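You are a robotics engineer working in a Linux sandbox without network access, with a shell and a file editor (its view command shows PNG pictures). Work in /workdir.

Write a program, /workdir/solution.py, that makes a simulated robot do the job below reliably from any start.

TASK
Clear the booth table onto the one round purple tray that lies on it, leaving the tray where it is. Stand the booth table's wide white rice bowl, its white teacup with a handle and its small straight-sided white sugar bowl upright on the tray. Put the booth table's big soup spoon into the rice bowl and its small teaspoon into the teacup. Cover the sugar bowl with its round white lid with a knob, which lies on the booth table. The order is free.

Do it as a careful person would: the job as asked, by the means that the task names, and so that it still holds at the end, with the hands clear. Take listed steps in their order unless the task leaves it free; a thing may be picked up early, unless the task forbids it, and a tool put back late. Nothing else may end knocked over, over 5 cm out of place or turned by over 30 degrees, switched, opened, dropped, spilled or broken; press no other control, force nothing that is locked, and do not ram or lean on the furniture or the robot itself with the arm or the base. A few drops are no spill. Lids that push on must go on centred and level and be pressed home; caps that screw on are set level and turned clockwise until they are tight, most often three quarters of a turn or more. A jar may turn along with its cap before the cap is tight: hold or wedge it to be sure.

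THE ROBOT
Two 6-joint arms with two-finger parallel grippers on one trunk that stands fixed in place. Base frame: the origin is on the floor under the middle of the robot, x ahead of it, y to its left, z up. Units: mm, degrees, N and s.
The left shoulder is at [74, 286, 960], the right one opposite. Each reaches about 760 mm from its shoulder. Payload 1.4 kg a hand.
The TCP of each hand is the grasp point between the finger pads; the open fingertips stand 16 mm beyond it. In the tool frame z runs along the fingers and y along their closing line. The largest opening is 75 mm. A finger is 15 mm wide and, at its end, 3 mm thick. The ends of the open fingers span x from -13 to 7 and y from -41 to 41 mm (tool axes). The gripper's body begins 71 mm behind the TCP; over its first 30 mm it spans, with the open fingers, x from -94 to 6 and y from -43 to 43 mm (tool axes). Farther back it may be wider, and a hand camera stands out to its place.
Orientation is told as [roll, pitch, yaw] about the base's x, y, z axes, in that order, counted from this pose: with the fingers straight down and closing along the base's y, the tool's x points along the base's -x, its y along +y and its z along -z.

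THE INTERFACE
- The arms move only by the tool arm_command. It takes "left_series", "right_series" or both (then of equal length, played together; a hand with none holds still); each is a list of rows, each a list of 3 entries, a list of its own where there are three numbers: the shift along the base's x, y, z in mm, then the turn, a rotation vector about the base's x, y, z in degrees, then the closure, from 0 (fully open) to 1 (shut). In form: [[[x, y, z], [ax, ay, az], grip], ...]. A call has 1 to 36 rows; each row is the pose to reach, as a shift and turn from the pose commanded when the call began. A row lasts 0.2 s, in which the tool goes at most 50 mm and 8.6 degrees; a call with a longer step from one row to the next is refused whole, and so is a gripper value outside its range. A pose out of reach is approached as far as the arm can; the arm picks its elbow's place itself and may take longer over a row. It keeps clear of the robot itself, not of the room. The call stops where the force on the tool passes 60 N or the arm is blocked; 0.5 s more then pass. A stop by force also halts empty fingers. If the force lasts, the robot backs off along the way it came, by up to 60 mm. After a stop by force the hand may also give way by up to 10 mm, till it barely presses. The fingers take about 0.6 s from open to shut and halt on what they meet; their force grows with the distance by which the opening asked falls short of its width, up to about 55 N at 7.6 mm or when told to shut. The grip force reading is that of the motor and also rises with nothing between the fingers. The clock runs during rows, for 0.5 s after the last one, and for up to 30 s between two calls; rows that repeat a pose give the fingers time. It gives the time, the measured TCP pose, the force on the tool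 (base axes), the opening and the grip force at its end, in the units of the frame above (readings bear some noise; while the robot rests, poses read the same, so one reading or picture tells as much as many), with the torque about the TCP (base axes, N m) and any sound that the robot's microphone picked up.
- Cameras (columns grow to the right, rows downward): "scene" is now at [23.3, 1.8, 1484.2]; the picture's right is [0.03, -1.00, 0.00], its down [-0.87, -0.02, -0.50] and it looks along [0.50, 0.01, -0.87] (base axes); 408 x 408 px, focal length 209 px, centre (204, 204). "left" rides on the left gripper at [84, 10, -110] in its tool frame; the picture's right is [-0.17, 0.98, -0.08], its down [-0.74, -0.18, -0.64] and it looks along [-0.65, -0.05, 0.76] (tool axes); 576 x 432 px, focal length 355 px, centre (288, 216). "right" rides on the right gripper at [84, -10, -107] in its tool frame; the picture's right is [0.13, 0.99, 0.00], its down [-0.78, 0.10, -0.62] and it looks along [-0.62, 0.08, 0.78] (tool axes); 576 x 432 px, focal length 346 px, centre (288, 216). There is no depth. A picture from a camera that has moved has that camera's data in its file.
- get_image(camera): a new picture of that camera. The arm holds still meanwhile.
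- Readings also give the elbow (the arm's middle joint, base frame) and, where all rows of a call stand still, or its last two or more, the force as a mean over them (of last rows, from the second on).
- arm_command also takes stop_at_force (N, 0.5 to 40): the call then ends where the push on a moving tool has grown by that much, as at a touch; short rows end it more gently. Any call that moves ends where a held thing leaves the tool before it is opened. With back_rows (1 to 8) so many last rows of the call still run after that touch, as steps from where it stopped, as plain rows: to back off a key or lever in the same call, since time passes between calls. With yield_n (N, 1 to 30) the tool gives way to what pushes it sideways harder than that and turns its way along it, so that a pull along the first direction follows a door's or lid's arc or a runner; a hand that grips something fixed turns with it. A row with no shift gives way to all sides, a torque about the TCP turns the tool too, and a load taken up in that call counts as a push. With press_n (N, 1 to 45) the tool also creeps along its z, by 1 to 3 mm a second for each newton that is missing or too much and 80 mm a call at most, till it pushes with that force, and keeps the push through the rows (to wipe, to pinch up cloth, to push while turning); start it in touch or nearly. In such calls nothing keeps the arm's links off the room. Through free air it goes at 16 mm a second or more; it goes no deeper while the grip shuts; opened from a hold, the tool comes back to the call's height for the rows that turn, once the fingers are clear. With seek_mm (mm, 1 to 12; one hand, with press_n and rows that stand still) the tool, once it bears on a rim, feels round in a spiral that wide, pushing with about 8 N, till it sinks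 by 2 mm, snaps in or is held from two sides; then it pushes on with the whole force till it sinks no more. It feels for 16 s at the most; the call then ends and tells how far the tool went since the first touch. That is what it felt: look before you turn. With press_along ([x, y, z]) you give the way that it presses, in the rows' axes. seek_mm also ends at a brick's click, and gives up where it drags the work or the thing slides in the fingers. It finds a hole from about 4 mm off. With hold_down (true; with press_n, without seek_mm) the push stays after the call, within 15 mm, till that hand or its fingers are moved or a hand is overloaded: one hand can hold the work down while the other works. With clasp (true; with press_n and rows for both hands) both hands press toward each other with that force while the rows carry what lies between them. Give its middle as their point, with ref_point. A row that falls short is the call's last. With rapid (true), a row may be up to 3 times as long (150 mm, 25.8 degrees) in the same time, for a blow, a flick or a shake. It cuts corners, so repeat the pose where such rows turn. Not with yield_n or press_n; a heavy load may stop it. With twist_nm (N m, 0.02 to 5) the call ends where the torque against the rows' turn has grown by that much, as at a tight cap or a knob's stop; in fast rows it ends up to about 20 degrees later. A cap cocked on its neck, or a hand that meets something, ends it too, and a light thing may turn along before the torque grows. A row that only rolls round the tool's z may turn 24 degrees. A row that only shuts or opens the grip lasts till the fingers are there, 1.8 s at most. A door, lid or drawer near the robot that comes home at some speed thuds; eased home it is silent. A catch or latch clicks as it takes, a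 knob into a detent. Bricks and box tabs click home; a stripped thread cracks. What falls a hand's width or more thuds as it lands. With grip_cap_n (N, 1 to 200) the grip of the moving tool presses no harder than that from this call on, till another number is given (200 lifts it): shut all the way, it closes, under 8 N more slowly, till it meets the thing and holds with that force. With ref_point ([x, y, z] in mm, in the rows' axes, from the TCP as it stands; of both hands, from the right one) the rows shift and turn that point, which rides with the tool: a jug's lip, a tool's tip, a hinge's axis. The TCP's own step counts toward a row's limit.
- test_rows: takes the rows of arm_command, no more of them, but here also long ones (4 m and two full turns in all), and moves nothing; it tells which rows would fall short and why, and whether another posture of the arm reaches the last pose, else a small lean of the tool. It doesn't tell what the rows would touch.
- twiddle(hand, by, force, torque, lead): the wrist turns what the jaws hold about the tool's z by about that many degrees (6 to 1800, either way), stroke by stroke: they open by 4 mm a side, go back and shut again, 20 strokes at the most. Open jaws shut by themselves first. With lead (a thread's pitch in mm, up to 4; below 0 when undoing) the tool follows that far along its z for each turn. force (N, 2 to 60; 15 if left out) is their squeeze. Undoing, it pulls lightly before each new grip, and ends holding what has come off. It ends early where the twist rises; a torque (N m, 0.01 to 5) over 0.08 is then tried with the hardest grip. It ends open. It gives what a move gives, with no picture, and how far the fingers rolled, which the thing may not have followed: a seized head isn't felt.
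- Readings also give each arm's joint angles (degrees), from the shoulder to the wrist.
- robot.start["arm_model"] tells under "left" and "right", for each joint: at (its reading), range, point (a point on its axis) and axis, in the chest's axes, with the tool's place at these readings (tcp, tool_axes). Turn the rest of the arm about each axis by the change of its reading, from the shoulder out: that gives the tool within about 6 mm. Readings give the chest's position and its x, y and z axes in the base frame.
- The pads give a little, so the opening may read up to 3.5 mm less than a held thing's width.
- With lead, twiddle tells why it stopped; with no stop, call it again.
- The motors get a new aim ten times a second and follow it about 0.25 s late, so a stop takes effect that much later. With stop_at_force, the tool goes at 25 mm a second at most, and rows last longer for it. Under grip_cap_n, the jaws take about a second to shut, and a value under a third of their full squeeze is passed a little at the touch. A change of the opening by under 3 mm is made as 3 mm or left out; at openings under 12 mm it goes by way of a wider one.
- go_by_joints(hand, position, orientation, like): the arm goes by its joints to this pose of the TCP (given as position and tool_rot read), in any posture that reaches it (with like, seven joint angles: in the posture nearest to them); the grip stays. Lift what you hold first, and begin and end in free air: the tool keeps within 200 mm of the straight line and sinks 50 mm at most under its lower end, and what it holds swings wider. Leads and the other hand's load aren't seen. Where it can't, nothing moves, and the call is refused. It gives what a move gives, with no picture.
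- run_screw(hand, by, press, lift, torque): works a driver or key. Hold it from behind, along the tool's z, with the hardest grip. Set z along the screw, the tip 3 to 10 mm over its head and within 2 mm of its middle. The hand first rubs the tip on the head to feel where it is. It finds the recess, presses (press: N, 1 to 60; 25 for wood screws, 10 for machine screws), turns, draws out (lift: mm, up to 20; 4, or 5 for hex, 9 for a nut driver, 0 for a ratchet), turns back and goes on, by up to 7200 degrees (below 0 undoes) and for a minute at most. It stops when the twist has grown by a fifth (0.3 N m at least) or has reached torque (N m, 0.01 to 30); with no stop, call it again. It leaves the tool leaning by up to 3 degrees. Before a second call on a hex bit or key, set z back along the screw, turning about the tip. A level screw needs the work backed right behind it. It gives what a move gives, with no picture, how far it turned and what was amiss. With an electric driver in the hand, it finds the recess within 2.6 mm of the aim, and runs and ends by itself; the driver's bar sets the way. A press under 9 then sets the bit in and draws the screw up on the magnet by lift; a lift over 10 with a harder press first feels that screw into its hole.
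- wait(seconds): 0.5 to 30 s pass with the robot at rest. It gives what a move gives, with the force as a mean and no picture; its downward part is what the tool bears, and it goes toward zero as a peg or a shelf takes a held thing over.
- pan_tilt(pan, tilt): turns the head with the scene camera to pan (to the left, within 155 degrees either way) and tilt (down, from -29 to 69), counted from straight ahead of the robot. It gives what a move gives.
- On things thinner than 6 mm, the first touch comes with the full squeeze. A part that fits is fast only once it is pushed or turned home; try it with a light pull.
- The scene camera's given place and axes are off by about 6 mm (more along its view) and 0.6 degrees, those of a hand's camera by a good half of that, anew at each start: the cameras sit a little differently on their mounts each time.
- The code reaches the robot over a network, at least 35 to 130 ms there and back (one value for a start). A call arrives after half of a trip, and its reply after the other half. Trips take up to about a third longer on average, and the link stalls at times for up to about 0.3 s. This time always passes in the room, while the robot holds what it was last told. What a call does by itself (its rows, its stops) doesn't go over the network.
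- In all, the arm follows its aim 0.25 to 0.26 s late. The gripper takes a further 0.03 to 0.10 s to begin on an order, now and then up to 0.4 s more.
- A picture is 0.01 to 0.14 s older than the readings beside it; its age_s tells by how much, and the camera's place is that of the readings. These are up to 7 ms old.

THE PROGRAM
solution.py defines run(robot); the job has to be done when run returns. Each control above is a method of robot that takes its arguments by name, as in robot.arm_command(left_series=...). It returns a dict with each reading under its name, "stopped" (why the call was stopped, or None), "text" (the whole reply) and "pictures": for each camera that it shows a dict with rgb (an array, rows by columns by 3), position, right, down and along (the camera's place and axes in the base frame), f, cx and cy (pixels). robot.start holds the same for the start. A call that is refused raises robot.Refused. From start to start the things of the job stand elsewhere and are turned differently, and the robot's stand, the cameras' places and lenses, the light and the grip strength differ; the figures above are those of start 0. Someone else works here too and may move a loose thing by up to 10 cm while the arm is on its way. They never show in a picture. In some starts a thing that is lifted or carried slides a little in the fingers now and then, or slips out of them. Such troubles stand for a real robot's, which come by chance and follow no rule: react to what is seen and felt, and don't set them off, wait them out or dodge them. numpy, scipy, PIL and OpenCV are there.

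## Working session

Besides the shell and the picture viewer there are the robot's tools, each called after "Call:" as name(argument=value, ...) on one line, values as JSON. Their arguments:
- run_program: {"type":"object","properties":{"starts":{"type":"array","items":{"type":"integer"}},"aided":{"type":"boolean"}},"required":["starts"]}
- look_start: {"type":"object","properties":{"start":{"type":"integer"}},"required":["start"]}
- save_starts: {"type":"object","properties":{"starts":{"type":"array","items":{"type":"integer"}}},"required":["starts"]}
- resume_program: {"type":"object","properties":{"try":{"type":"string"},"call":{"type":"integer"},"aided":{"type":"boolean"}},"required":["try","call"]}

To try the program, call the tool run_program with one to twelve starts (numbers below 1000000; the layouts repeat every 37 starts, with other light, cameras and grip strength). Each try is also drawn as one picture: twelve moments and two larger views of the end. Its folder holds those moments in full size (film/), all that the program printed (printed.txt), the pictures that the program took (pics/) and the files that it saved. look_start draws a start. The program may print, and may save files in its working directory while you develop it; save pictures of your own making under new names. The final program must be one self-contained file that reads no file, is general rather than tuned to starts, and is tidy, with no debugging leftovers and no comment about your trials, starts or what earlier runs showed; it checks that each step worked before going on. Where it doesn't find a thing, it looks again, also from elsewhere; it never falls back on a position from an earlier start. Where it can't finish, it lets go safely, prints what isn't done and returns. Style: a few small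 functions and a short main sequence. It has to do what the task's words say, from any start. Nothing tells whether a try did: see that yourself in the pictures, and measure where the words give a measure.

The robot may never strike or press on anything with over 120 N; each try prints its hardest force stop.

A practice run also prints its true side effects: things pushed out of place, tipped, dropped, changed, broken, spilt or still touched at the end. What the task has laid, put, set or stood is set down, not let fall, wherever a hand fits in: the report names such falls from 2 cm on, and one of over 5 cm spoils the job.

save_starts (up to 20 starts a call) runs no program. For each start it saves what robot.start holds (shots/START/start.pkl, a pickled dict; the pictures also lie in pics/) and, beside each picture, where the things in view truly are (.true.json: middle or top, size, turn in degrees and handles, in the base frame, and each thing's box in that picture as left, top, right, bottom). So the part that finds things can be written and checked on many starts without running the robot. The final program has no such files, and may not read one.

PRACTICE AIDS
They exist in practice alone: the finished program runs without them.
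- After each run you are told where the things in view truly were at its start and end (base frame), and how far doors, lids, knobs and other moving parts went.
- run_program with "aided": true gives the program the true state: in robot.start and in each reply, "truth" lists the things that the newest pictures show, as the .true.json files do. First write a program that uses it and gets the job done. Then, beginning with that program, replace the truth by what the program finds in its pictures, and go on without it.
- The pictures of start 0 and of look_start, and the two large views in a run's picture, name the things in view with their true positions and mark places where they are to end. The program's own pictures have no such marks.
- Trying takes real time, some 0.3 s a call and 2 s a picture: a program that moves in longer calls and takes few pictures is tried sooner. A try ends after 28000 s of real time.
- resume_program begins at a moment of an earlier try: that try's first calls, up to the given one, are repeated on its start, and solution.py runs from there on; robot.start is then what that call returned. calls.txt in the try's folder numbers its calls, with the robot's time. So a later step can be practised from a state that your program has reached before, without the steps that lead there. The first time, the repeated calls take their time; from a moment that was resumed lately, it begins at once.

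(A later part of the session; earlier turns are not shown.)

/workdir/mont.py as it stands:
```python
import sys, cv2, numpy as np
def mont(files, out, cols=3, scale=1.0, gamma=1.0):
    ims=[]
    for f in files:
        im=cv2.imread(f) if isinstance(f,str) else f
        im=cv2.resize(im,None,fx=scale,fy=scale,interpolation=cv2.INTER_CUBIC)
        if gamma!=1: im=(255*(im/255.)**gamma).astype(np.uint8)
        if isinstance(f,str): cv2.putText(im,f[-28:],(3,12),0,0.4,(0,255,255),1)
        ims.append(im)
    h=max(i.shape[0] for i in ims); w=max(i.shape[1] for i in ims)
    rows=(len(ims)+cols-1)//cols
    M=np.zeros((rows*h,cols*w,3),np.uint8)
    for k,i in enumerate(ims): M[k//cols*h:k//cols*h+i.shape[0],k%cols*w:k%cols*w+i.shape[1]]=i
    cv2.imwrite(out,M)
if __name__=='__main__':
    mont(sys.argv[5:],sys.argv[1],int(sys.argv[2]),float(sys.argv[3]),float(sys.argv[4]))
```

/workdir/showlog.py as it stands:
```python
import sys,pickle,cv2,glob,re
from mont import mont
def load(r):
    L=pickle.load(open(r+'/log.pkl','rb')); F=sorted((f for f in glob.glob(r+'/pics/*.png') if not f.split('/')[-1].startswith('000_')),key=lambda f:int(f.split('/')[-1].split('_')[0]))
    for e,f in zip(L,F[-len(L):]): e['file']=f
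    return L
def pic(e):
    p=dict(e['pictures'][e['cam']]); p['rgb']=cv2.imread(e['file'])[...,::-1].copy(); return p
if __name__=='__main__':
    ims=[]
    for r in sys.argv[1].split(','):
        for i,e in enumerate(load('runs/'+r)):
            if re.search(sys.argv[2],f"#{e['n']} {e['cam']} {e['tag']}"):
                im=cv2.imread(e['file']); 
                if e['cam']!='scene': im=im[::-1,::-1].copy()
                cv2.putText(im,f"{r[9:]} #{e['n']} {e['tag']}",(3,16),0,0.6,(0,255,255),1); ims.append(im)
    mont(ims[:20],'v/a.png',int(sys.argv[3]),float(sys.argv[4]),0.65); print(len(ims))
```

```bash
cd /workdir && cat src/e_job.py
```

```text
# ---------------------------------------------------------------- looking about

class Booth:
    """The robot, its arms, what it knows of the table and how far it has got."""

    def __init__(self, robot):
        self.robot, self.world, self.done, self.tries = robot, World(), set(), Counter()
        self.facing = robot.start["head pan, tilt"][0]
        self.arms = {hand: Arm(robot, hand) for hand in SHOULDERS}
        self.arm, self.overview, self.head_tray, self.head_errors = self.arms["right"], None, None, []

    def park(self, arm):
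        """Lifts an arm out of the way of the head's view and of the other arm."""
        side = np.sign(SHOULDERS[arm.hand][1])
        toward = max(side * self.facing, 0)
        way = np.clip(self.facing + side * (70 + toward), -135, 135)
        rest = tool(SHOULDERS[arm.hand] + (370 + 2 * toward) * level_vector(way) + 120 * UP, way, 0, 30)
        if apart(arm.aim, rest) > 30:
            self.arm = arm
            arm.travel(self.world, rest)

    def use(self, hand):
        """Parks all arms but the named one."""
        for arm in self.arms.values():
            if arm.hand != hand:
                self.park(arm)
        self.arm = self.arms.get(hand, self.arm)
        return self.arm


def work_area(world, step):
    """Points at the table's height round the tray that a hand can reach."""
    points = grid(place(world.poses["tray"]), 760, step)
    return points[np.min([norm((points - shoulder)[:, :2]) for shoulder in SHOULDERS.values()], 0) < 760]


def bare_places(world):
    """The places beside the tray that lie between things on the table, and so on the table too."""
    ring = level_vector(np.arange(0, 360, 45.0))
    corners = np.vstack([place(pose) + ring * getattr(SHAPES[name], "radius", 15) for name, pose in world.poses.items()])
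    points = work_area(world, 50)
    inside = spatial.Delaunay(np.vstack([corners, world.bare])[:, :2]).find_simplex(points[:, :2], tol=0.01) >= 0
    return points[inside & (norm(points - place(world.poses["tray"])) > 260)]


def look_for_tray(booth):
    """Turns the head till it sees the tray; gives the picture and the tray's place in it."""
    for pan, tilt in ((0, 60), (0, 50), (40, 55), (-40, 55)):
        booth.robot.pan_tilt(pan=booth.facing + pan, tilt=tilt)
        picture = booth.robot.get_image(camera="scene")["pictures"]["scene"]
        view = View(picture, [hull for arm in booth.arms.values() for hull in arm.hulls()])
        score, tray = find_tray(view)
        if score > LEAST_SPOT:
            return view, place(tray)
    raise Failed("the tray is not in sight")


def survey(booth):
    """Looks from the head for the tray, the open dishes and whatever has no known place.
    The head's camera is taken to be off by as much as the hands have so far seen things elsewhere."""
    world = booth.world
    booth.use(None)
    if booth.overview:
        booth.head_errors.append(place(world.poses["tray"]) - booth.head_tray)
    booth.overview, booth.head_tray = look_for_tray(booth)
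    error = np.median(booth.head_errors or [np.zeros(3)], 0)
    say("   head error", error)
    booth.overview.eye += error
    tray = frame(booth.head_tray + error)
    world.shift(place(tray) - place(world.poses.setdefault("tray", tray)))
    spot_dishes(booth)
    world.poses.update(share_spots(booth, [name for name in HOMES if name not in world.poses]))
    world.bare = bare_places(world)


def share_spots(booth, names):
    """The poses of those of the things that the head's picture shows, no two at one spot."""
    points = work_area(booth.world, 5)
    options = [likely_spots(booth.overview, booth.world, name, points, 3) + [(LEAST_SPOT, None)] for name in names]

    def worth(choice):
        poses = [pose for _, pose in choice if pose is not None]
        return sum(score for score, _ in choice) - sum(apart(a, b) < 50 for a, b in itertools.combinations(poses, 2))

    best = max(itertools.product(*options), key=worth)
    for name, (score, pose) in zip(names, best): note("survey", name, score, pose)
    return {name: pose for name, (_, pose) in zip(names, best) if pose is not None}


def spot_dishes(booth):
    """Notes where the open dishes are and which of them stand on the tray's floor."""
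    world = booth.world
    names = [dish for name, dish in HOMES.items() if not world.is_raised(name)]
    before = {name: world.poses.pop(name, np.eye(4)) for name in names}
    booth.done -= set(names)
    for name, pose in share_spots(booth, names).items():
        out = apart(pose, world.poses["tray"])
        world.poses[name] = frame(place(pose) + TRAY_FLOOR * UP * (out < SHAPES["tray"].rim), "Z", heading(before[name][:3, 0]))
        if out < TRAY_FLAT:
            booth.done.add(name)


def look(booth, point, hands=tuple(SHOULDERS), like=None):
    """A picture of a point from the hand that sees it best, if possible turned like the given pose."""
    arms = [booth.arms[hand] for hand in hands]
    for arm in arms:
        arm.opening = arm.opening and MAX_OPENING
    plans = {arm.hand: plan_look(booth.world, arm.hand, arm.sight, arm.balls(), point, like) for arm in arms}
    hand = min(plans, key=lambda hand: plans[hand][0] + 0.2 * (hand != booth.arm.hand))
    if not np.isfinite(plans[hand][0]):
        raise Failed("no hand can look there")
    arm = booth.use(hand)
    arm.travel(booth.world, plans[hand][1])
    return arm.view()


def believed(name, found, leeway=1.0, view=None):
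    """The pose that a search has found, if the picture bears it out."""
    score, pose = found
    note("observe", name, score, pose, view)
    if score < leeway * LEAST_SCORE[name]:
        raise Failed("the %s is not where it should be" % name)
    return pose


def observe(world, view, name, reach):
    """Finds a round thing at rest in a hand's picture and brings the world in line."""
    known = world.poses[name]
    shift = top_of(name, believed(name, find(view, name, known, reach), view=view)) - top_of(name, known)
    world.shift(shift if norm(shift[:2]) < 28 or name == "tray" else shift * UP)
    world.poses[name] = shifted(known, shift)


def observe_spoon(world, view, name, leeway):
    """Finds a spoon on the table in a hand's picture, unless the other spoon's outline suits it better."""
    near = shifted(world.poses[name], (world.table - world.poses[name][2, 3]) * UP)
    found = {spoon: find(view, spoon, near, 51) for spoon in SPOONS if spoon == name or not world.is_raised(spoon)}
    pose = believed(name, found[name], leeway, view=view)
    shown = max(found, key=lambda spoon: found[spoon][0] * SHAPES[spoon].length ** 0.25 * (apart(found[spoon][1], pose) < 35))
    world.poses[shown] = frame(place(found[shown][1]), "Z", heading(found[shown][1][:3, 0]))
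    if shown != name:
        del world.poses[name]
        raise Failed("the %s lies where the %s should be" % (shown, name))


def inspect(booth, name, hands=tuple(SHOULDERS), like=None, leeway=1.0):
    """Looks at a resting thing from above and notes its pose."""
    world = booth.world
    view = look(booth, top_of(name, world.poses[name]), hands, like)
    if name in SPOONS:
        observe_spoon(world, view, name, leeway)
    else:
        observe(world, view, name, 60)
    if name == "teacup":
        score, world.poses[name] = turn_by_handle(view, world.poses[name])
        note("handle", name, score, world.poses[name])


def places_to_try(booth, name):
    """Where a thing was, the likely spots in the head's picture, and then those in wide pictures from the hands."""
    world = booth.world
    if name in world.poses:
        yield world.poses[name]
    yield from (pose for _, pose in likely_spots(booth.overview, world, name, work_area(world, 5), 3))
    for out, swing in ((270, 0), (400, 45), (400, -45), (650, 30), (650, -30), (600, 0)):
        middle = out * level_vector(heading(place(world.poses["tray"])) + swing) + world.table * UP
        with suppress(Failed):
            view = look(booth, middle + 120 * UP)
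            yield from (pose for score, pose in likely_spots(view, world, name, grid(middle, 260, 5), 2) if score > 0.25)


def locate(booth, name):
    """Has a hand look at one place after another till it sees the thing."""
    world = booth.world
    for pose in places_to_try(booth, name):
        world.poses[name] = pose
        with suppress(Failed):
            inspect(booth, name, leeway=1.0 if norm(world.bare - place(pose)).min(initial=999) < 120 else 1.2)
            others = [other for other in world.poses if other not in (name, "tray", HOMES.get(name))]
            if all(apart(world.poses[name], world.poses[other]) > 40 for other in others):
                return
        world.poses.pop(name, None)
    booth.tries[name] += MAX_TRIES // 2
    raise Failed("the %s is nowhere to be seen" % name)


def sight_goal(booth, move):
    """The goal as the moving hand sees it, by the tray or dish that the thing goes to."""
    world, base = booth.world, HOMES.get(move.name, "tray")
    offset = place(move.goal) - place(world.poses[base])
    point = top_of(base, world.poses[base]) + (0.6 * offset if base == "tray" else 0)
    observe(world, look(booth, point, [move.hand], move.goal @ move.hold), base, 36)
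    return shifted(move.goal, place(world.poses[base]) + offset - place(move.goal))


# ---------------------------------------------------------------- taking and leaving

def reach_round(world, arm, move):
    """Lines the fingers up over a rim or the lid's knob and lowers them round it."""
    name, known = move.name, world.poses[move.name]
    grasp = known @ move.grasp
    arm.travel(world, stand_off(world, arm.hand, shifted(grasp, 42 * UP), hand_balls(arm.opening), name))
    view = arm.view()
    seen = believed(name, find(view, name, known, 30, close=True), 0.85, view=view)
    grasp[:3, 3] = place(seen @ move.grasp)
    arm.ease(shifted(grasp, 30 * UP), 0.4)
    view = arm.view()
    grasp[:3, 3] = place(believed(name, find_again(view, name, seen), CLOSE_UP, view=view) @ move.grasp)
    if apart(arm.pose, grasp) > 3:
        arm.settle(shifted(grasp, 24 * UP))
    arm.ease(grasp)


def reach_spoon(world, arm, move):
    """Lines the fingers up over a handle and lowers them till they meet the table."""
    name, known = move.name, world.poses[move.name]
    arm.travel(world, shifted(known @ move.grasp, 32 * UP))
    view, pinch = arm.view(), carried(move.hold, np.array([(-3, 0, 10)]))
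    pose = believed(name, find(view, name, known, 24, close=True), CLOSE_UP, view=view)
    seen, expected = carried(np.array([pose, known]), pinch)[:, 0] - view.eye
    grasp = shifted(known @ move.grasp, seen * expected[2] / seen[2] - expected)
    for _ in range(2):
        if not arm.touch_down(grasp, 28):
            raise Failed("the fingers did not meet the table at the %s" % name)
        along_view = seen / seen[2] * (arm.pose[2, 3] + 1 - grasp[2, 3])
        say("   touch", along_view)
        if norm(along_view[:2]) < 6:
            break
        grasp = shifted(grasp, along_view)


def take(booth, move):
    """Brings the open fingers round a thing, grips it and lifts it."""
    world, arm, name = booth.world, booth.arm, move.name
    arm.move, arm.opening = move, KNOB_OPENING if name == "lid" else GRASP_OPENING
    (reach_spoon if name in SPOONS else reach_round)(world, arm, move)
    arm.grip(0)
    note("gripped %.1f" % arm.width, name, 0, arm.pose @ np.linalg.inv(move.hold))
    if not arm.holds():
        raise Failed("the fingers missed the %s" % name)
    lies = arm.pose @ np.linalg.inv(move.hold)
    world.poses[name], arm.weight = frame(place(lies), "Z", heading(lies[:3, 0])), WEIGHTS[name]
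    arm.ease(shifted(off_plate(shifted(arm.pose, 60 * UP), arm.balls()), -36 * UP))


def true_hold(arm, view, name, hold):
    """The hold on a round thing as the picture shows it."""
    pinch = carried(hold, np.array([(-3.0, 0.0, 8.0)]))[0]
    score, pose = find_tipped(view, name, arm.pose @ np.linalg.inv(hold), pinch, 6)
    note("held", name, score, pose, view)
    return np.linalg.inv(pose) @ arm.pose if score > CLOSE_UP * LEAST_SCORE[name] else hold


def leaving_pose(arm, hold, goal, near):
    """The tool pose, about as near is turned, that brings the held thing's foot to the goal and as level as can be."""
    hangs = near @ np.linalg.inv(hold)
    tilt = tilt_between(hangs, goal)
    for most in (12.0, 8.0, 4.0, 0.0):
        pose = stepped(hangs, place(goal) - place(hangs), unit(tilt) * min(norm(tilt), most)) @ hold
        if np.isfinite(strain(arm.hand, shifted(pose, 15 * UP))):
            break
    return pose


def set_down(booth, move, goal):
    """Stands or lays the held thing on the tray or the table."""
    arm, target = booth.arm, goal @ move.hold
    arm.travel(booth.world, shifted(target, (34 + 5 * arm.weight) * UP))
    if move.name not in SPOONS:
        target = leaving_pose(arm, true_hold(arm, arm.view(), move.name, move.hold), goal, target)
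    arm.ease(shifted(target, 30 * UP))
    if not arm.touch_down(target, 32):
        raise Failed("the %s met nothing to stand on" % move.name)
    booth.world.poses[move.name] = goal
    note("down", move.name, 0, arm.pose @ np.linalg.inv(move.hold))
    arm.let_go(40 * UP)


def see_inside(booth, name):
    """Looks, if need be from several sides, whether a spoon leans in its dish, and notes its pose."""
    world, dish = booth.world, HOMES[name]
    for _ in range(3):
        view = look(booth, (top_of(dish, world.poses[dish]) + place(world.poses[name])) / 2)
        with suppress(Failed):
            observe(world, view, dish, 36)
            world.poses[name] = believed(name, find_inside(view, name, world.poses[dish]), 0.85, view=view)
            return
        world.failed.append(booth.arm.bound_for)
    del world.poses[name]
    raise Failed("the %s is not in the %s" % (name, dish))


def put_in(booth, move, goal):
    """Lowers the held spoon into its dish, leaves it leaning on the rim and sees that it is there."""
    world, arm, target = booth.world, booth.arm, goal @ move.hold
    arm.travel(world, shifted(target, 70 * UP))
    note("goal", move.name, 0, goal)
    arm.settle(shifted(target, 55 * UP))
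    arm.ease(shifted(target, 30 * UP))
    touched = arm.touch_down(target, 20)
    note("down %s" % touched, move.name, 0, arm.pose @ np.linalg.inv(move.hold), arm.view())
    world.poses[move.name] = goal
    arm.let_go(-40 * arm.pose[:3, 2])
    see_inside(booth, move.name)


def line_up_lid(arm, move, bowl):
    """Brings the held lid over the sugar bowl's rim, both in one picture; gives the bowl's pose and the tool's at the seat."""
    hold, name = move.hold, "sugar bowl"
    for first, height in ((True, 22), (False, 13)):
        view = arm.view()
        hold = true_hold(arm, view, "lid", hold)
        view.hide(carried(arm.pose @ np.linalg.inv(hold), lid_hull()))
        bowl = believed(name, find(view, name, bowl, 30, close=True) if first else find_again(view, name, bowl), CLOSE_UP, view=view)
        target = leaving_pose(arm, hold, bowl @ frame(LID_SEAT * UP), move.goal @ move.hold)
        target = shifted(target, (arm.pose - target)[2, 3] * (bowl[:3, 2] - UP))
        arm.settle(shifted(target, height * UP))
    return bowl, target


def put_on(booth, move, goal):
    """Sets the held lid on the sugar bowl, jiggles it into the rim and sees that it lies there."""
    world, arm = booth.world, booth.arm
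    arm.travel(world, stand_off(world, arm.hand, shifted(goal @ move.hold, 48 * UP), arm.balls(), "lid"))
    bowl, target = line_up_lid(arm, move, shifted(goal, -LID_SEAT * UP))
    lid_at(arm, target)
    arm.ease(target, 0.1)
    lid_at(arm, target)
    arm.weight = 0.0
    for wide in (3.5, 7.0):
        for aside in [0 * UP, *wide * level_vector(np.arange(0, 360, 60.0)), 0 * UP]:
            arm.ease(shifted(target, aside + np.clip((arm.pose - target)[2, 3] - 5, -8, -2) * UP), 0.1)
            lid_at(arm, target)
        if (arm.pose - target)[2, 3] < 2.5:
            break
    world.shift(place(bowl) - place(world.poses["sugar bowl"]))
    world.poses["lid"] = frame(place(bowl) + LID_SEAT * UP)
    arm.let_go(28 * UP)
    view = arm.view()
    score, lid = find_tipped(view, "lid", bowl @ frame(LID_SEAT * UP), SHAPES["lid"].height * UP, 15)
    rise = np.linalg.inv(bowl @ frame(LID_SEAT * UP)) @ lid
    gape = rise[2, 3] + SHAPES["lid"].rim * norm(rise[2, :2])
    note("seated", "lid", score, lid, view)
    say("   lid gape %.1f score %.2f" % (gape, score), place(rise), np.subtract(SPY.show("lid")[0], SPY.show("sugar bowl")[0]) if SPY.T else "")
    if score < CLOSE_UP * LEAST_SCORE["lid"] or gape > 5 or norm(rise[:2, 3]) > 11:
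        raise Failed("the lid does not lie in the sugar bowl's rim")


def carry_out(booth, move):
    """Looks at the thing and at its goal with the hand that moves it, takes it and leaves it."""
    world, name, planned = booth.world, move.name, booth.world.poses[move.name]
    goal = sight_goal(booth, move) if move.final and name not in SPOONS and not world.is_raised(name) else None
    inspect(booth, name, [move.hand], planned @ move.grasp)
    if apart(planned, world.poses[name]) > 40 or norm(turn_between(planned, world.poses[name])) > 25:
        raise Failed("the %s has moved" % name)
    take(booth, move)
    if goal is None:
        goal = shifted(move.goal, place(world.poses[name]) - place(planned @ move.grasp @ np.linalg.inv(move.hold)))
    if name in DISHES or not move.final:
        set_down(booth, move, goal)
    elif name in SPOONS:
        put_in(booth, move, sight_goal(booth, move))
    else:
        put_on(booth, move, goal)


def recover(booth):
    """After a step has failed: puts back what the hand still holds, else lowers it where it is, and lifts the hand."""
    world, arm = booth.world, booth.arm
    world.failed.append(arm.bound_for)
    with suppress(Failed):
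        if arm.holds():
            set_down(booth, arm.move, world.poses[arm.move.name])
    with suppress(Failed):
        if arm.holds():
            arm.touch_down(arm.pose, arm.pose[2, 3] - world.table)
    with suppress(Failed):
        arm.let_go(30 * UP)


# ---------------------------------------------------------------- the job

def next_move(booth):
    """The next move that the job needs, or None: the dishes first, then the lid and the spoons."""
    world = booth.world
    left = [name for name in JOB if name not in booth.done and booth.tries[name] < MAX_TRIES
            and (name in DISHES or HOMES[name] in booth.done)]
    dishes = [name for name in left if name in DISHES]
    if not left:
        return None
    if not dishes:
        locate(booth, left[0])
        return plan_move(world, left[0], *seats_in(left[0], world.poses[HOMES[left[0]]]))
    for name in dishes:
        if name not in world.poses or (name == "teacup" and not booth.tries):
            locate(booth, name)
    return plan_dish(world, dishes)


def step(booth):
    """Looks the table over and moves one thing; tells whether there was any to move."""
    survey(booth)
    move = next_move(booth)
    if move is None:
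        return False
    booth.tries[move.name] += 1
    say("MOVE", move.name, move.hand, "%.1f" % move.cost, "" if move.final else "RELAY", tool_angles(booth.world.poses[move.name] @ move.grasp), tool_angles(move.goal @ move.hold))
    if not np.isfinite(move.cost):
        raise Failed("no hand can move the %s" % move.name)
    carry_out(booth, move)
    if move.final and move.name in HOMES:
        booth.done.add(move.name)
    return True


def run(robot):
    booth = Booth(robot)
    for _ in range(MAX_STEPS):
        try:
            if not step(booth):
                break
        except Failed as trouble:
            say("Trouble:", trouble)
            recover(booth)
    for name in JOB:
        if name not in booth.done:
            print("Not done: the %s is not %s the %s." % (name, "in" if name in SPOONS else "on", HOMES.get(name, "tray")))
```

```bash
cd /workdir && cat src/d_see.py; cat t_way.py; cat simplan.py; cat tr.sh; ls runs | tail -20
```

```text
# ---------------------------------------------------------------- seeing

def box_corners(low, high):
    return np.array(list(itertools.product(*zip(low, high))), float)


def hand_hulls(pose, opening):
    """The corners of convex bodies that cover the gripper's body and its fingers."""
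    finger = np.vstack([box_corners((-12, -1, 16), (6, 5, 17)), box_corners((-60, -1, -72), (6, 34, -52))])
    hulls = [box_corners((-94, -opening / 2 - 36, -105), (6, opening / 2 + 30, -62))]
    return [carried(pose, hull) for hull in hulls + [(finger + (0, opening / 2, 0)) * (1, side, 1) for side in (-1, 1)]]


def lid_hull():
    ring = level_vector(np.arange(0, 360, 20.0))
    return np.vstack([34 * ring, 40 * ring + 6 * UP, 40 * ring + 11 * UP, 11 * ring + 36 * UP])


def camera_pose(picture):
    pose = frame(picture["position"])
    pose[:3, :3] = Rotation.from_matrix(np.transpose([picture["right"], picture["down"], picture["along"]])).as_matrix()
    return pose


class View:
    """A picture, its camera, and the part of it that the robot does not hide."""

    def __init__(self, picture, hulls=(), error=0.0):
        self.axes, self.eye, self.f = camera_pose(picture)[:3, :3], np.subtract(picture["position"], error), picture["f"]
        self.centre = np.array([picture["cx"], picture["cy"]]) - 0.5
        self.rgb = np.asarray(picture["rgb"], np.float32) + 4
        self.light = np.log(self.rgb.mean(2))
        self.shown = np.ones(self.light.shape, np.float32)
        for hull in [box_corners(PLATE_MIDDLE - PLATE_HALF, PLATE_MIDDLE + PLATE_HALF), *hulls]:
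            self.hide(hull)

    def hide(self, hull):
        points = np.linspace(hull[:, None], hull[None], 30).reshape(-1, 3)
        points = points[(points - self.eye) @ self.axes[:, 2] > 10]
        if len(points):
            cv2.fillConvexPoly(self.shown, cv2.convexHull(np.int32(self.pixels(points))), 0)

    def pixels(self, points):
        local = ((points - self.eye).reshape(-1, 3) @ self.axes).reshape(points.shape)
        return local[..., :2] * (self.f / np.maximum(local[..., 2:], 1)) + self.centre

    def scale(self, point):
        """The size of a pixel at this point."""
        return max((point - self.eye) @ self.axes[:, 2], 90) / self.f

    def sample(self, image, points):
        pixels = np.float32(self.pixels(points)).reshape(1, -1, 2)
        parts = [cv2.remap(image, pixels[:, k:k + 30000], None, cv2.INTER_LINEAR) for k in range(0, pixels.shape[1], 30000)]
        return np.hstack(parts).reshape(points.shape[:-1] + image.shape[2:])

    def marks(self, scale, level=0.25):
        """How much each pixel stands out from its surroundings, from 0 to 1."""
        ground = np.log(cv2.medianBlur(np.uint8(self.rgb - 4), 2 * int(20 / scale + 4) + 1) + 4.0)
        square = ((np.log(self.rgb) - ground) ** 2).mean(2)
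        return np.float32(square / (square + level ** 2))

    def showing(self, name, scale):
        """An image in which the named thing is bright."""
        if name in SPOONS:
            return 0.2 * ndimage.grey_closing(self.marks(scale, 0.35), 2 * int(1.2 / scale) + 1)
        return np.log(self.rgb) @ (0.7, -1.0, 0.3) if name == "tray" else self.light

    def edges(self, showing, blur, sharp=False):
        """The edges of the picture's brightness, and those of an image that shows a thing bright."""
        plain = self.edges_of(self.light, blur, sharp)
        return plain, plain if showing is self.light else self.edges_of(showing, blur, sharp)

    def edges_of(self, light, blur, sharp):
        """For each pixel, the way its edge runs in space with the bright side to the left, and whether it is shown.
        Strong edges count little more than weak ones; if sharp, they count fully only along their crest."""
        down, right = (ndimage.gaussian_filter(light, blur, order) for order in ((1, 0), (0, 1)))
        v, u = (np.indices(light.shape) - self.centre[::-1, None, None]) / self.f
        way = np.cross(np.dstack([u, v, np.ones_like(u)]), np.dstack([right, down, -right * u - down * v])) @ self.axes.T
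        slope = np.hypot(right, down) * blur * 2.5
        crest = ndimage.maximum_filter(slope, 2 * int(1.7 * blur) + 1) if sharp else slope
        way *= (self.shown * slope / (crest + (0.2 if sharp else 0.07)) / (norm(way) + 1e-9))[..., None]
        return np.float32(np.dstack([way, self.shown]))


def curve(points, swell, bright, both_sides=False):
    """Rows (point, tangent, swell, bright) of an outline that has the thing to its left and lies swell outside the points."""
    tangents = np.gradient(points, axis=0, edge_order=2)
    rows = np.column_stack(np.broadcast_arrays(*points.T, *tangents.T, swell, bright, both_sides))
    return np.vstack([rows, rows * (1, 1, 1, -1, -1, -1, 1, 1, 1)]) if both_sides else rows


def handle_line(name, count):
    """Points along a spoon's arched handle, from its end to its neck."""
    shape, part = SHAPES[name], np.linspace(0, 1, count)
    end, neck = shape.handle[0] - shape.length / 2, shape.length / 2 - 2 * shape.head[0] - 4
    return np.column_stack([end + part * (neck - end), 0 * part, 3 + (shape.top - 5) * np.sin(2.3 * part)])


def outline_of(name, detail=1):
    """The edges by which a thing is known, in its own axes."""
    shape, ring = SHAPES[name], level_vector(np.arange(0, 360, 15 / detail))
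    if name in SPOONS:
        handle = handle_line(name, 12 * detail)
        width = np.interp(np.linspace(0, 1, len(handle)), (0.2, 1), shape.handle)
        head = (ring * (*shape.head, 0) + (shape.length / 2 - shape.head[0], 0, 0.55 * shape.top))[::2]
        tip = shape.handle[0] * level_vector(np.linspace(140, 220, 1 + 2 * detail)) + handle[0]
        return np.vstack([part for bright in (0, 1)
                          for part in (curve(handle, width, bright, True), curve(head, 0.5, bright), curve(tip, 0.5, bright))])
    rim = curve(shape.rim * ring + shape.height * UP, shape.lip, 1, name in DISHES)
    return np.vstack([rim, curve(5.5 * ring[::3] + KNOB_HEIGHT * UP, 4.5, 0)]) if name == "lid" else rim


def flanks(profile, eye, count):
    """The outline rows where rays from the eye graze a round body with this profile."""
    out, up = interpolate.pchip_interpolate(range(len(profile)), profile, np.linspace(0, len(profile) - 1, count)).T
    slant = -np.gradient(out) / np.gradient(up)
    cosine = (out + slant * (up - eye[2])) / norm(eye[:2])
    out, up, slant, cosine = np.tile(np.array([out, up, slant, cosine])[:, np.abs(cosine) < 1], 2)[..., None]
    ways = level_vector(heading(eye) + np.degrees(np.arccos(cosine[:, 0])) * np.repeat((-1, 1), len(out) // 2))
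    points = out * ways + up * UP
    return np.pad(np.hstack([points, np.cross(ways + slant * UP, points - eye)]), ((0, 0), (0, 3)))


def outline_in(view, name, pose, detail, blur):
    """A thing's outline as a view shows it in about this pose: with its flanks, less what it hides itself,
    and with the two sides of thin parts moved apart by the blur."""
    outline, profile = outline_of(name, detail), np.array(getattr(SHAPES[name], "profile", ()))
    outline[:, 6] = np.where(outline[:, 8], (outline[:, 6] ** 4 + blur ** 4) ** 0.25, outline[:, 6])
    eye = carried(np.linalg.inv(pose), view.eye[None])[0]
    if not len(profile) or norm(eye) > 380:
        return outline
    outline = np.vstack([outline, flanks(profile, eye, 2 * len(profile) * detail)])
    rays = unit(outline[:, :3] - eye)
    before = outline[:, :3] - np.arange(4, 90, 4)[:, None, None] * rays
    inside = np.interp(before[..., 2] + outline[:, 6], profile[:, 1], profile[:, 0], 0, 0) > norm(before[..., :2]) + 1
    on_wall = outline[:, 8] * unit(np.cross(rays, outline[:, 3:6]))[:, 2] < -0.35
    return outline[~inside.any(0) & ~on_wall]


def evidence(view, edges, outline, poses, shifts=np.zeros(3)):
    """How well the edges bear out an outline at each of the poses, from 0 to 1; what is hidden counts little."""
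    total = shown = 0.0
    for bright in np.unique(outline[:, 7]):
        rows = outline[outline[:, 7] == bright]
        points, tangents = carried(poses, rows[:, :3]), rows[:, 3:6] @ np.swapaxes(poses[..., :3, :3], -1, -2)
        rays = unit(points - view.eye)
        outward = unit(np.cross(rays, tangents))
        found = view.sample(edges[int(bright)], points + rows[:, 6:7] * outward + shifts)
        along = np.einsum("...k,...k", found[..., :3], np.cross(outward, rays))
        if not bright:
            along = 2 * np.abs(along) - 1.15 * np.sqrt(np.einsum("...k,...k", found[..., :3], found[..., :3]))
        total, shown = total + along.sum(-1), shown + found[..., 3].sum(-1)
    return total / (0.7 * shown + 0.3 * len(outline))


def finger_evidence(view, poses, opening):
    """How well a hand's picture shows the dark ends of its fingers at each of the tool poses."""
    corners = np.array([(6, 6.6, -4), (6, 3.1, 16), (6, 0, 16), (-4.7, 0, 16), (-27.4, 0, -14)]) + (0, opening / 2, 0)
    outline = [curve(np.linspace(start, end, count)[1:-1][::-side] * (1, side, 1), 0, 1)
               for side in (-1, 1) for start, end, count in zip(corners, corners[1:], (10, 5, 5, 8))]
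    return evidence(view, view.edges(view.light, 1.3, True), np.vstack(outline), poses)


def peaks(points, scores, spacing, count):
    """The indices of the best points that keep this spacing."""
    found, left = [], np.argsort(-scores)
    while len(left) and len(found) < count:
        found.append(left[0])
        left = left[norm(points[left] - points[left[0]]) > spacing]
    return found


def search(view, name, poses, shifts, step, count):
    """The likeliest poses of a thing among these poses under these shifts, which lie step apart."""
    usual = shifted(poses[len(poses) // 2], shifts.mean(0))
    scale = view.scale(place(usual))
    blur = max(0.55 * step / scale, 0.7)
    edges, outline = view.edges(view.showing(name, scale), blur), outline_in(view, name, usual, 1, np.hypot(blur, 0.6) * scale)
    parts = np.array_split(shifts[:, None, None], 1 + len(shifts) * len(poses) // 2000)
    scores = np.vstack([evidence(view, edges, outline, poses, part) for part in parts])
    return [shifted(poses[scores[k].argmax()], shifts[k]) for k in peaks(shifts, scores.max(1), 4 * step, count)]


def fit(view, name, pose, spread, pivot=None):
    """The score and the pose near this one that suits the picture best; spread is how far it may be off in each of six ways."""
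    scale, random = view.scale(place(pose)), np.random.default_rng(0)
    mean, cover, light, found = np.zeros(6), np.eye(6), view.showing(name, scale), pose
    pivot = outline_of(name)[:, :3].mean(0) if pivot is None else pivot
    blurs = np.array([min(0.6 * spread[0], 2.0), min(0.4 * spread[0], 1.0), 1.0])
    for blur, sharp in zip(np.clip(blurs / scale, 0.7, (9, 9, 1.2)), (spread[0] > 2, True, True)):
        edges, outline = view.edges(light, blur, sharp), outline_in(view, name, found, 3, np.hypot(blur, 0.6) * scale)
        cover = 2 * cover
        for _ in range(6):
            draws = np.clip(np.vstack([mean, random.multivariate_normal(mean, cover, 200)]), -3.5, 3.5)
            steps = draws * spread
            poses = pose @ frame(pivot + steps[:, :3], "XYZ", *steps[:, 3:].T) @ frame(-pivot)
            order = np.argsort(draws ** 2 @ (0.001, 0.001, 0.003, 0.003, 0.003, 0.001) - evidence(view, edges, outline, poses))
            best, found = draws[order[:25]], poses[order[0]]
            mean, cover = best.mean(0), (best - mean).T @ (best - mean) / len(best)
    return evidence(view, view.edges(light, blur), outline, found), found


def find(view, name, near, reach, close=False):
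    """The score and pose of a thing in a hand's picture, within this reach of a pose; close up, its height and turn are known."""
    if name in SPOONS:
        turns, heights, spread = np.arange(-10, 11, 5) if close else np.arange(-180, 180, 5), (-6, 6), (5, 2, 4, 0, 1.5, 2)
        groups = [near @ frame((0, 0, 0), "Z", part) for part in (turns[abs(turns) < 90], turns[abs(turns) >= 90]) if len(part)]
    else:
        groups, heights, spread = [near[None]], KNOWN_HEIGHT if close else ANY_HEIGHT, (4, 4, 3 if close else 6, 2.5, 2.5, 0)
    step = 6 if name == "tray" else 3
    guesses = [guess for poses in groups for guess in search(view, name, poses, grid(0, reach, step, heights), step, 3)]
    return best_of(fit(view, name, guess, spread) for guess in guesses)


def find_again(view, name, near):
    """The score and pose of a round thing that a picture from close by has just shown in this pose."""
    guesses = search(view, name, near[None], grid(0, 10, 2, (-4, -2, 0, 2, 4)), 2, 2)
    return best_of(fit(view, name, guess, (1.5, 1.5, 1, 0.5, 0.5, 0)) for guess in [near, *guesses])


def find_tipped(view, name, near, pivot, reach):
    """The score and pose of a round thing that may have tipped about a point in its own axes and slid a little."""
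    tipped = near @ frame(pivot, "XY", *combinations(range(-24, 25, 4), range(-24, 25, 4))) @ frame(-pivot)
    guesses = [near, *search(view, name, tipped, grid(0, reach, 3, (-6, -3, 0, 3, 6)), 3, 1)]
    steady, moved = (fit(view, name, guess, (2, 2, 2, 4, 4, 0), pivot) for guess in guesses)
    return polished(view, name, moved[1] if moved[0] > steady[0] + 0.08 else steady[1])


def find_inside(view, name, dish):
    """The score and pose of a spoon that leans in the dish with this pose."""
    shape = SHAPES[name]
    yaw, pitch = combinations(range(0, 360, 4), shape.pitch + np.array([-14, -6, 2]))
    poses = frame(place(dish) + (shape.seat[1] - 10) * UP, "ZY", yaw, pitch) @ frame((shape.head[0] - shape.length / 2, 0, -6))
    return best_of(fit(view, name, guess, (4, 3, 3, 8, 3, 2)) for guess in search(view, name, poses, grid(0, 24, 3), 3, 2))


def polished(view, name, pose):
    """The best of several close fits along the line of view, the way in which a picture tells least."""
    toward = unit(view.eye - top_of(name, pose))
    return best_of(fit(view, name, shifted(pose, nearer * toward), (1, 1, 1, 2, 2, 0)) for nearer in (-3, 0, 2, 5))


def best_of(found):
    return max(found, key=lambda pair: pair[0])


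def find_tray(view):
    """The score and pose of the purple tray within the robot's reach, in the head's picture."""
    guesses = search(view, "tray", frame([(300, 0, TABLE_HEIGHT)]), grid(0, 900, 15, (-40, 0, 40)), 15, 3)
    return best_of(fit(view, "tray", guess, (8, 8, 30, 0, 0, 0)) for guess in guesses)


def turn_by_handle(view, cup):
    """The score of the teacup's handle, and the cup's pose with its x axis along the handle."""
    outline = curve(np.linspace((48, 0, 52), (64, 0, 48), 8), 4.0, 1, True)
    poses = cup @ frame((0, 0, 0), "Z", np.arange(0, 360, 1.5))
    scores = evidence(view, view.edges(view.light, 1.2), outline, poses)
    return scores.max(), poses[scores.argmax()]


def spoon_marks(view, marks, name, poses):
    """How much the picture shows a thin mark with a head on plain ground at each of the poses."""
    shape, ring, margin = SHAPES[name], level_vector(np.arange(0, 360, 60.0)), 8 + 2.5 * view.scale(place(poses).mean(0))
    head = np.array([shape.length / 2 - shape.head[0], 0, 0.6 * shape.top])
    handle = handle_line(name, 10)
    body = carried(poses, np.vstack([handle, head + 0.6 * ring * (*shape.head, 0)]))
    ground = carried(poses, np.vstack([handle[:8:2] + (0, margin, 0), handle[:8:2] - (0, margin, 0), handle[0] - (margin + 5, 0, 0),
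                                       head + np.delete(ring, 3, 0) * (shape.head[0] + margin, shape.head[1] + margin, 0)]))
    light, shown = view.sample(view.light, ground), view.sample(view.shown, ground) + 1e-3
    usual = np.average(light, 1, shown)
    uneven = np.average(view.sample(marks, ground) + 2 * np.abs(light - usual[:, None]), 1, shown)
    return view.sample(marks, body).mean(1) / (0.7 * view.sample(view.shown, body).mean(1) + 0.3) - uneven


def round_spots(view, world, name, points, count):
    """The likeliest scores and poses of a dish or the lid in the head's picture."""
    points = points[clearance(world, frame(points), np.array([(0, 0, 20, 20)]), (name,), table=False) > 0]
    if name == "lid":
        light = view.sample(ndimage.uniform_filter(view.light, 7), points + 15 * UP)
        points = points[light >= np.percentile(light, 75)]
    guesses = search(view, name, frame([points.mean(0)]), points - points.mean(0), 5, count)
    return sorted((fit(view, name, guess, (3, 3, 0, 0, 0, 0)) for guess in guesses), key=lambda pair: -pair[0])


def spoon_spots(view, world, name, points, count):
    """The likeliest scores and poses of a spoon in the head's picture."""
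    marks = view.marks(view.scale(points.mean(0))) * view.shown
    poses = standing(points[view.sample(ndimage.maximum_filter(marks, 3), points + 8 * UP) > 0.4], 9)
    poses = poses[clearance(world, poses, thing_balls(name)[::2], (name,), table=False) > -4]
    scores = spoon_marks(view, marks, name, poses) if len(poses) else np.empty(0)
    return [(scores[k], poses[k]) for k in peaks(place(poses), scores, 90, count)]


def likely_spots(view, world, name, points, count):
    return (spoon_spots if name in SPOONS else round_spots)(view, world, name, points, count)
from lab import *
w=World({'tray':frame((648,548,755)),'teacup':frame((537,513,759),'Z',29),'sugar bowl':frame((567,637,759)),'rice bowl':frame((668,437,759)),'lid':frame((567,637,817)),'teaspoon':frame((555,495,830),'ZY',134,52)})
E=pickle.load(open('runs/021_start9/eases.pkl','rb')); aim=[e for e in E if e[0]==197][0][6]
d=pickle.load(open('shots/9/start.pkl','rb')); mount=np.linalg.inv(hand_pose(d,'left'))@camera_pose(d['pictures']['left'])
sight=carried(mount,np.array([(0,0,0),(0,-65,283)])); b=hand_balls(75)
c,T=plan_look(w,'left',sight,b,(top_of('teacup',w.poses['teacup'])+place(w.poses['teaspoon']))/2); print(c,place(T),tool_angles(T),tool_angles(aim),joints_of('left',aim))
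for h in (890,930,980,1050):
    p=arc('left',aim,T,h); print(h,clearance(w,p,b)[::3].round()); print(place(p)[:14:3].round())
import sys,time,json
exec(open('src/a_head.py').read()+open('src/b_plan.py').read())
from truth import truth
NAMES={'used rice bowl':'rice bowl','used teacup':'teacup','sugar bowl':'sugar bowl','sugar bowl lid':'lid','used soup spoon':'soup spoon','teaspoon':'teaspoon','tray':'tray','serving tray':'tray'}
def world_of(T):
    z=min(t['foot_top_z'][0] for n,t in T.items() if n in NAMES and 'foot_top_z' in t); w=World()
    for n,t in T.items():
        if n in NAMES:
            c=np.array(t.get('centre',t.get('top'))); c[2]=z
            if 'cup' in n: c-=13*level_vector(t['yaw'])
            w.poses[NAMES[n]]=frame(c,'Z',t['yaw'])
    return w
def bare(w):
    P=np.vstack([place(p)+(SHAPES[n].radius if n not in SPOONS else 15)*level_vector(np.arange(0,360,45.)) for n,p in w.poses.items()])
    G=grid(place(w.poses['tray']),650,50); w.bare=G[(spatial.Delaunay(P[:,:2]).find_simplex(G[:,:2])>=0)&(norm(G-place(w.poses['tray']))>260)]
def desc(h,T): 
    a=tool_angles(T); o=place(T)-SHOULDERS[h]
    return 'r%d yaw%d side%d lean%d el%d'%(norm(o[:2]),wrap(a[0]-heading(o)),a[1],a[2],joints_of(h,T)[2])
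def sim(w,verbose=True):
    todo=list(DISHES)+list(HOMES); worst=0; relays=0
    for it in range(14):
        if not todo: break
        d=[n for n in todo if n in DISHES]
        m=plan_dish(w,d) if d else plan_move(w,todo[0],*seats_in(todo[0],w.poses[HOMES[todo[0]]]))
        if verbose or m.cost>5: print('   %-10s %-5s %5.1f %s | %s | %s | %d'%(m.name,m.hand,m.cost,'' if m.final else 'RELAY',desc(m.hand,w.poses[m.name]@m.grasp)+' at%d skew%d'%(m.hold[0,3],norm(turn_between(m.grasp,m.hold))),desc(m.hand,m.goal@m.hold),apart(m.goal,w.poses['tray'])))
        worst=max(worst,m.cost)
        if not np.isfinite(m.cost): break
        w.poses[m.name]=m.goal
        if m.final: todo.remove(m.name)
        else: relays+=1
    return worst,relays,todo
if __name__=='__main__':
    T=tool([400,100,800],30,10,20); print(np.abs(pose_of('left',joints_of('left',T))-T).max(),tool_angles(T))
    for s in eval(sys.argv[1]):
        T={}
        for k in (s,s+37,s+74): T.update(truth(k))
        if s==15: T['sugar bowl lid']={'centre':[259,-746,769],'yaw':-2}
        if s==19: T['teaspoon']={'centre':[560,200,769],'yaw':-2}
        w=world_of(T); bare(w); t=time.time()
        try: print(s,sim(w,len(sys.argv)>2),'%.1fs'%(time.time()-t))
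        except Failed as e: print(s,e)
# tr.sh run from to [all]
awk -v a=$2 -v b=$3 -v all=$4 '{n=($1=="#")?$2:$1} n+0>=a && n+0<=b && ($1=="#" || (all && $2!="image"))' runs/$1/trace.txt | grep -v " mount " | cut -c1-190
016_start2
017_start0
017_start2
017_start3
017_start9
018_start3
018_start38
018_start47
018_start9
019_start0
020_start3
020_start38
020_start47
020_start9
021_start15
021_start19
021_start20
021_start38
021_start47
021_start9
```

```bash
cd /workdir && bash tr.sh 021_start19 138 160 1; cat lab.py; cat t_pick.py; ls
```

```text
# 139    head error [-12.6  10.5  40.5]
#   139 survey teacup 0.73 [704.8  59.2 793.7] yaw 0 tilt [0. 0.] ([702.0, 55.0, 787.0], 51.0, 0, [756.0, 818.0])
#   139 survey rice bowl 0.65 [ 776.4 -161.3  792.7] yaw 0 tilt [0. 0.] ([763.0, -167.0, 786.0], 55.0, 0, [756.0, 816.0])
140 294.1 l 26 [ 358.3 -374.  -158.1] [594.8, 250.9, 908.8] [-1.1, 29.0, -120.2] F [9.0, -3.7, 0.4] w 75.0 0.1 
#   141 observe teaspoon 0.45 [655.8 259.7 771.3] yaw -169 tilt [-0.4  1.6] ([640.0, 275.0, 760.0], -169.0, 0, [752.0, 767.0])
# 141 MOVE teaspoon left 5.1 RELAY [10.6  0.  38. ] [-90.   0.  38.]
142 305.2 l 21 [-17.8   1.8  -5.2] [578.6, 253.0, 911.5] [-10.3, -18.9, 18.1] F [9.7, -0.2, 2.0] w 75.0 0.1 
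#   143 observe teaspoon 0.54 [662.8 265.1 771.7] yaw -170 tilt [ 0.3 -1.8] ([640.0, 275.0, 760.0], -169.0, 0, [752.0, 767.0])
144 312.8 l 6 [ 105.5   16.8 -106.9] [682.9, 268.3, 815.7] [-0.4, -38.0, 10.4] F [-14.1, 1.8, 0.4] w 36.0 0.0 
#   145 observe teaspoon 0.43 [655.7 268.7 774.2] yaw -171 tilt [ 0.2 -1.2] ([640.0, 275.0, 760.0], -169.0, 0, [752.0, 767.0])
146 315.6 l 5 [ -3.5   6.  -24.6] [682.1, 272.5, 791.9] [-0.2, -38.0, 10.0] F [-3.5, 0.0, 1.4] w 36.0 0.1 
147 316.8 l 3 [3.5 1.4 0.9] [685.6, 273.1, 792.9] [-0.2, -38.7, 10.0] F [-7.1, -0.5, 1.5] w 36.0 0.0 
148 318.2 l 4 [-3.6 -0.2 -8.8] [683.3, 273.3, 786.1] [-0.1, -38.2, 10.0] F [6.6, -2.1, 0.3] w 36.0 0.1 
149 319.3 l 3 [-0.1 -0.6 -4. ] [683.2, 273.0, 785.5] [-0.1, -38.2, 9.9] F [0.3, -0.7, 2.7] w 36.0 0.1 
150 320.5 l 3 [-0.1  0.2 -4. ] [683.2, 273.1, 785.1] [-0.1, -38.2, 10.0] F [-0.5, -1.5, 3.5] w 36.0 0.1 
# 150    touch [-14.6  -2.6   8.3]
151 322.5 l 7 [-10.1  -6.6  40.9] [669.9, 271.2, 801.4] [0.1, -38.3, 9.8] F [7.5, -0.7, -1.1] w 36.0 0.0 
152 323.6 l 3 [ 0.  -1.2 -4.1] [667.8, 269.5, 797.9] [0.1, -38.2, 9.7] F [6.1, -1.2, -1.3] w 36.0 0.1 
153 325.0 l 4 [ -0.5   3.5 -15.7] [671.8, 271.0, 799.9] [-0.4, -38.9, 10.1] F [-2.1, 0.0, 2.5] w 36.0 0.0 
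# 153    touch [-26.   -4.7  14.8]
154 326.6 l 3 [0. 0. 0.] [671.7, 271.0, 797.6] [-0.6, -38.8, 10.2] F [-7.9, 0.6, 0.5] w 0.0 42.8 
#   154 gripped 0.0 teaspoon 0.00 [650.6 267.3 791.3] yaw -170 tilt [-0.3 -0.9] ([640.0, 275.0, 760.0], -169.0, 0, [752.0, 767.0])
# 154 Trouble: the fingers missed the teaspoon
155 327.8 l 3 [ 1.8 -0.4  7.1] [673.3, 270.0, 799.9] [-0.6, -39.0, 10.1] F [3.7, 0.3, 0.4] w 0.0 43.4 
156 329.1 l 3 [0. 0. 0.] [672.2, 269.9, 799.4] [-0.5, -38.8, 10.1] F [0.4, -0.2, 0.7] w 16.1 0.0 
157 331.1 l 7 [ 3.8 -0.3 43.6] [672.7, 270.6, 827.3] [-0.5, -38.6, 10.1] F [7.9, -0.4, -2.9] w 16.1 0.0 
158 335.1 l 17 [-437.2  353.5  238.8] [240.6, 625.1, 1072.2] [0.2, -29.4, 61.1] F [1.5, 0.0, -1.7] w 16.1 0.0 
# 160    head error [-12.6  10.5  40.5]
#   160 survey teacup 0.74 [703.   59.1 795.6] yaw 0 tilt [0. 0.] ([702.0, 55.0, 787.0], 51.0, 0, [756.0, 818.0])
#   160 survey rice bowl 0.64 [ 774.3 -160.5  794.6] yaw 0 tilt [0. 0.] ([763.0, -167.0, 786.0], 55.0, 0, [756.0, 816.0])
import os
os.environ['OMP_NUM_THREADS']=os.environ['OPENBLAS_NUM_THREADS']='1'
import sys,time,glob,re
exec(''.join(open('src/%s.py'%f).read() for f in ('a_head','b_plan','c_arm','d_see','dev')))
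from showlog import load,pic
from mont import mont
def hand_pose(e,h=None):
    h=h or e['cam']; return frame(e[h+'_position'],'xyz',*e[h+'_tool_rot'])@tool((0,0,0),0,0,0)
def view_of(e):
    return View(pic(e),hand_hulls(hand_pose(e),e[e['cam']+'_grip_width']) if e['cam']!='scene' else (),e.get('error',0.0))
def draw(v,items,text='',k=1,mask=True):
    im=(255*np.clip((v.rgb[...,::-1]-4)/np.percentile(v.rgb,99.5),0,1)**0.65).astype(np.uint8).copy()
    if mask: im[(cv2.dilate(v.shown,np.ones((2,2)))>v.shown)]=(255,0,255)
    im=cv2.resize(im,None,fx=k,fy=k,interpolation=cv2.INTER_CUBIC)
    for n,P,col in items:
        o=outline_in(v,n,P,1,0) if isinstance(n,str) else n; p=carried(P,o[:,:3]); t=o[:,3:6]@P[:3,:3].T; p=p+o[:,6:7]*unit(np.cross(p-v.eye,t))
        for a,b in (v.pixels(p)+0.5)*k-0.5:
            if abs(a)<5000 and abs(b)<5000: cv2.circle(im,(int(round(a*16)),int(round(b*16))),20,col,-1,cv2.LINE_AA,4)
    if v.light.shape[0]!=v.light.shape[1]: im=im[::-1,::-1].copy()
    cv2.putText(im,text,(3,18),0,0.65,(0,255,255),2); return im
def tilt(P): return np.degrees(np.arccos(min(P[2,2],1)))
RUNS=sorted(glob.glob('runs/008_*'),key=lambda r:int(r.split('start')[1]))
def zoom(v,items,text,k=3,half=(110,100)):
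    im=draw(v,items,'',k,False); c=v.pixels(np.mean([top_of(n,P) for n,P,_ in items],0)[None])[0]
    c=(np.array(v.light.shape[::-1])-c)*k; im=cv2.copyMakeBorder(im,600,600,600,600,0); x,y=(c+600).astype(int)
    im=im[y-half[1]*k:y+half[1]*k,x-half[0]*k:x+half[0]*k].copy(); cv2.putText(im,text,(3,18),0,0.65,(0,255,255),2); return im
from lab import *
ims=[]
for a in sys.argv[1].split(','):
    r,ns=a.split(':'); ns=[int(n) for n in ns.split('+')]
    for e in load('runs/'+r):
        if e['n'] in ns:
            k=float(sys.argv[3]); im=draw(view_of(e),[(n,P,(0,255,0) if n!='lid' else (0,0,255)) for n,P,s,w in e['found']],'',k,True)
            cv2.putText(im,f"{r[4:]} #{e['n']} {e['tag']}",(3,14),0,0.5,(0,255,255),1); ims.append(im)
mont(ims[:24],'v/a.png',int(sys.argv[2])); print(len(ims))
base.py
build.sh
e1.py
e18.py
e19.py
e2.py
e20.py
e21.py
e3.py
e4.py
e5.py
e6.py
e7.py
ed.py
kin.py
lab.py
mont.py
pics
probe.py
q.py
runs
s0.txt
s1.txt
shots
showlog.py
simplan.py
sl.py
solution.py
src
src_012
src_013
src_017
src_021
src_old
start0
t_body.py
t_cal.py
t_cal2.py
t_ease.py
t_f0.py
t_f1.py
t_f2.py
t_f3.py
t_fric.py
t_hand.py
t_hang.py
t_held.py
t_id.py
t_in.py
t_knob.py
t_lag.py
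t_lag2.py
t_lag3.py
t_lid.py
t_lid2.py
t_load.py
t_load2.py
t_marks.py
t_pick.py
t_prof.py
t_round.py
t_scene.py
t_seat.py
t_seq.py
t_spoon.py
t_tilt.py
t_way.py
tr.sh
truth.py
v
vis.py
```

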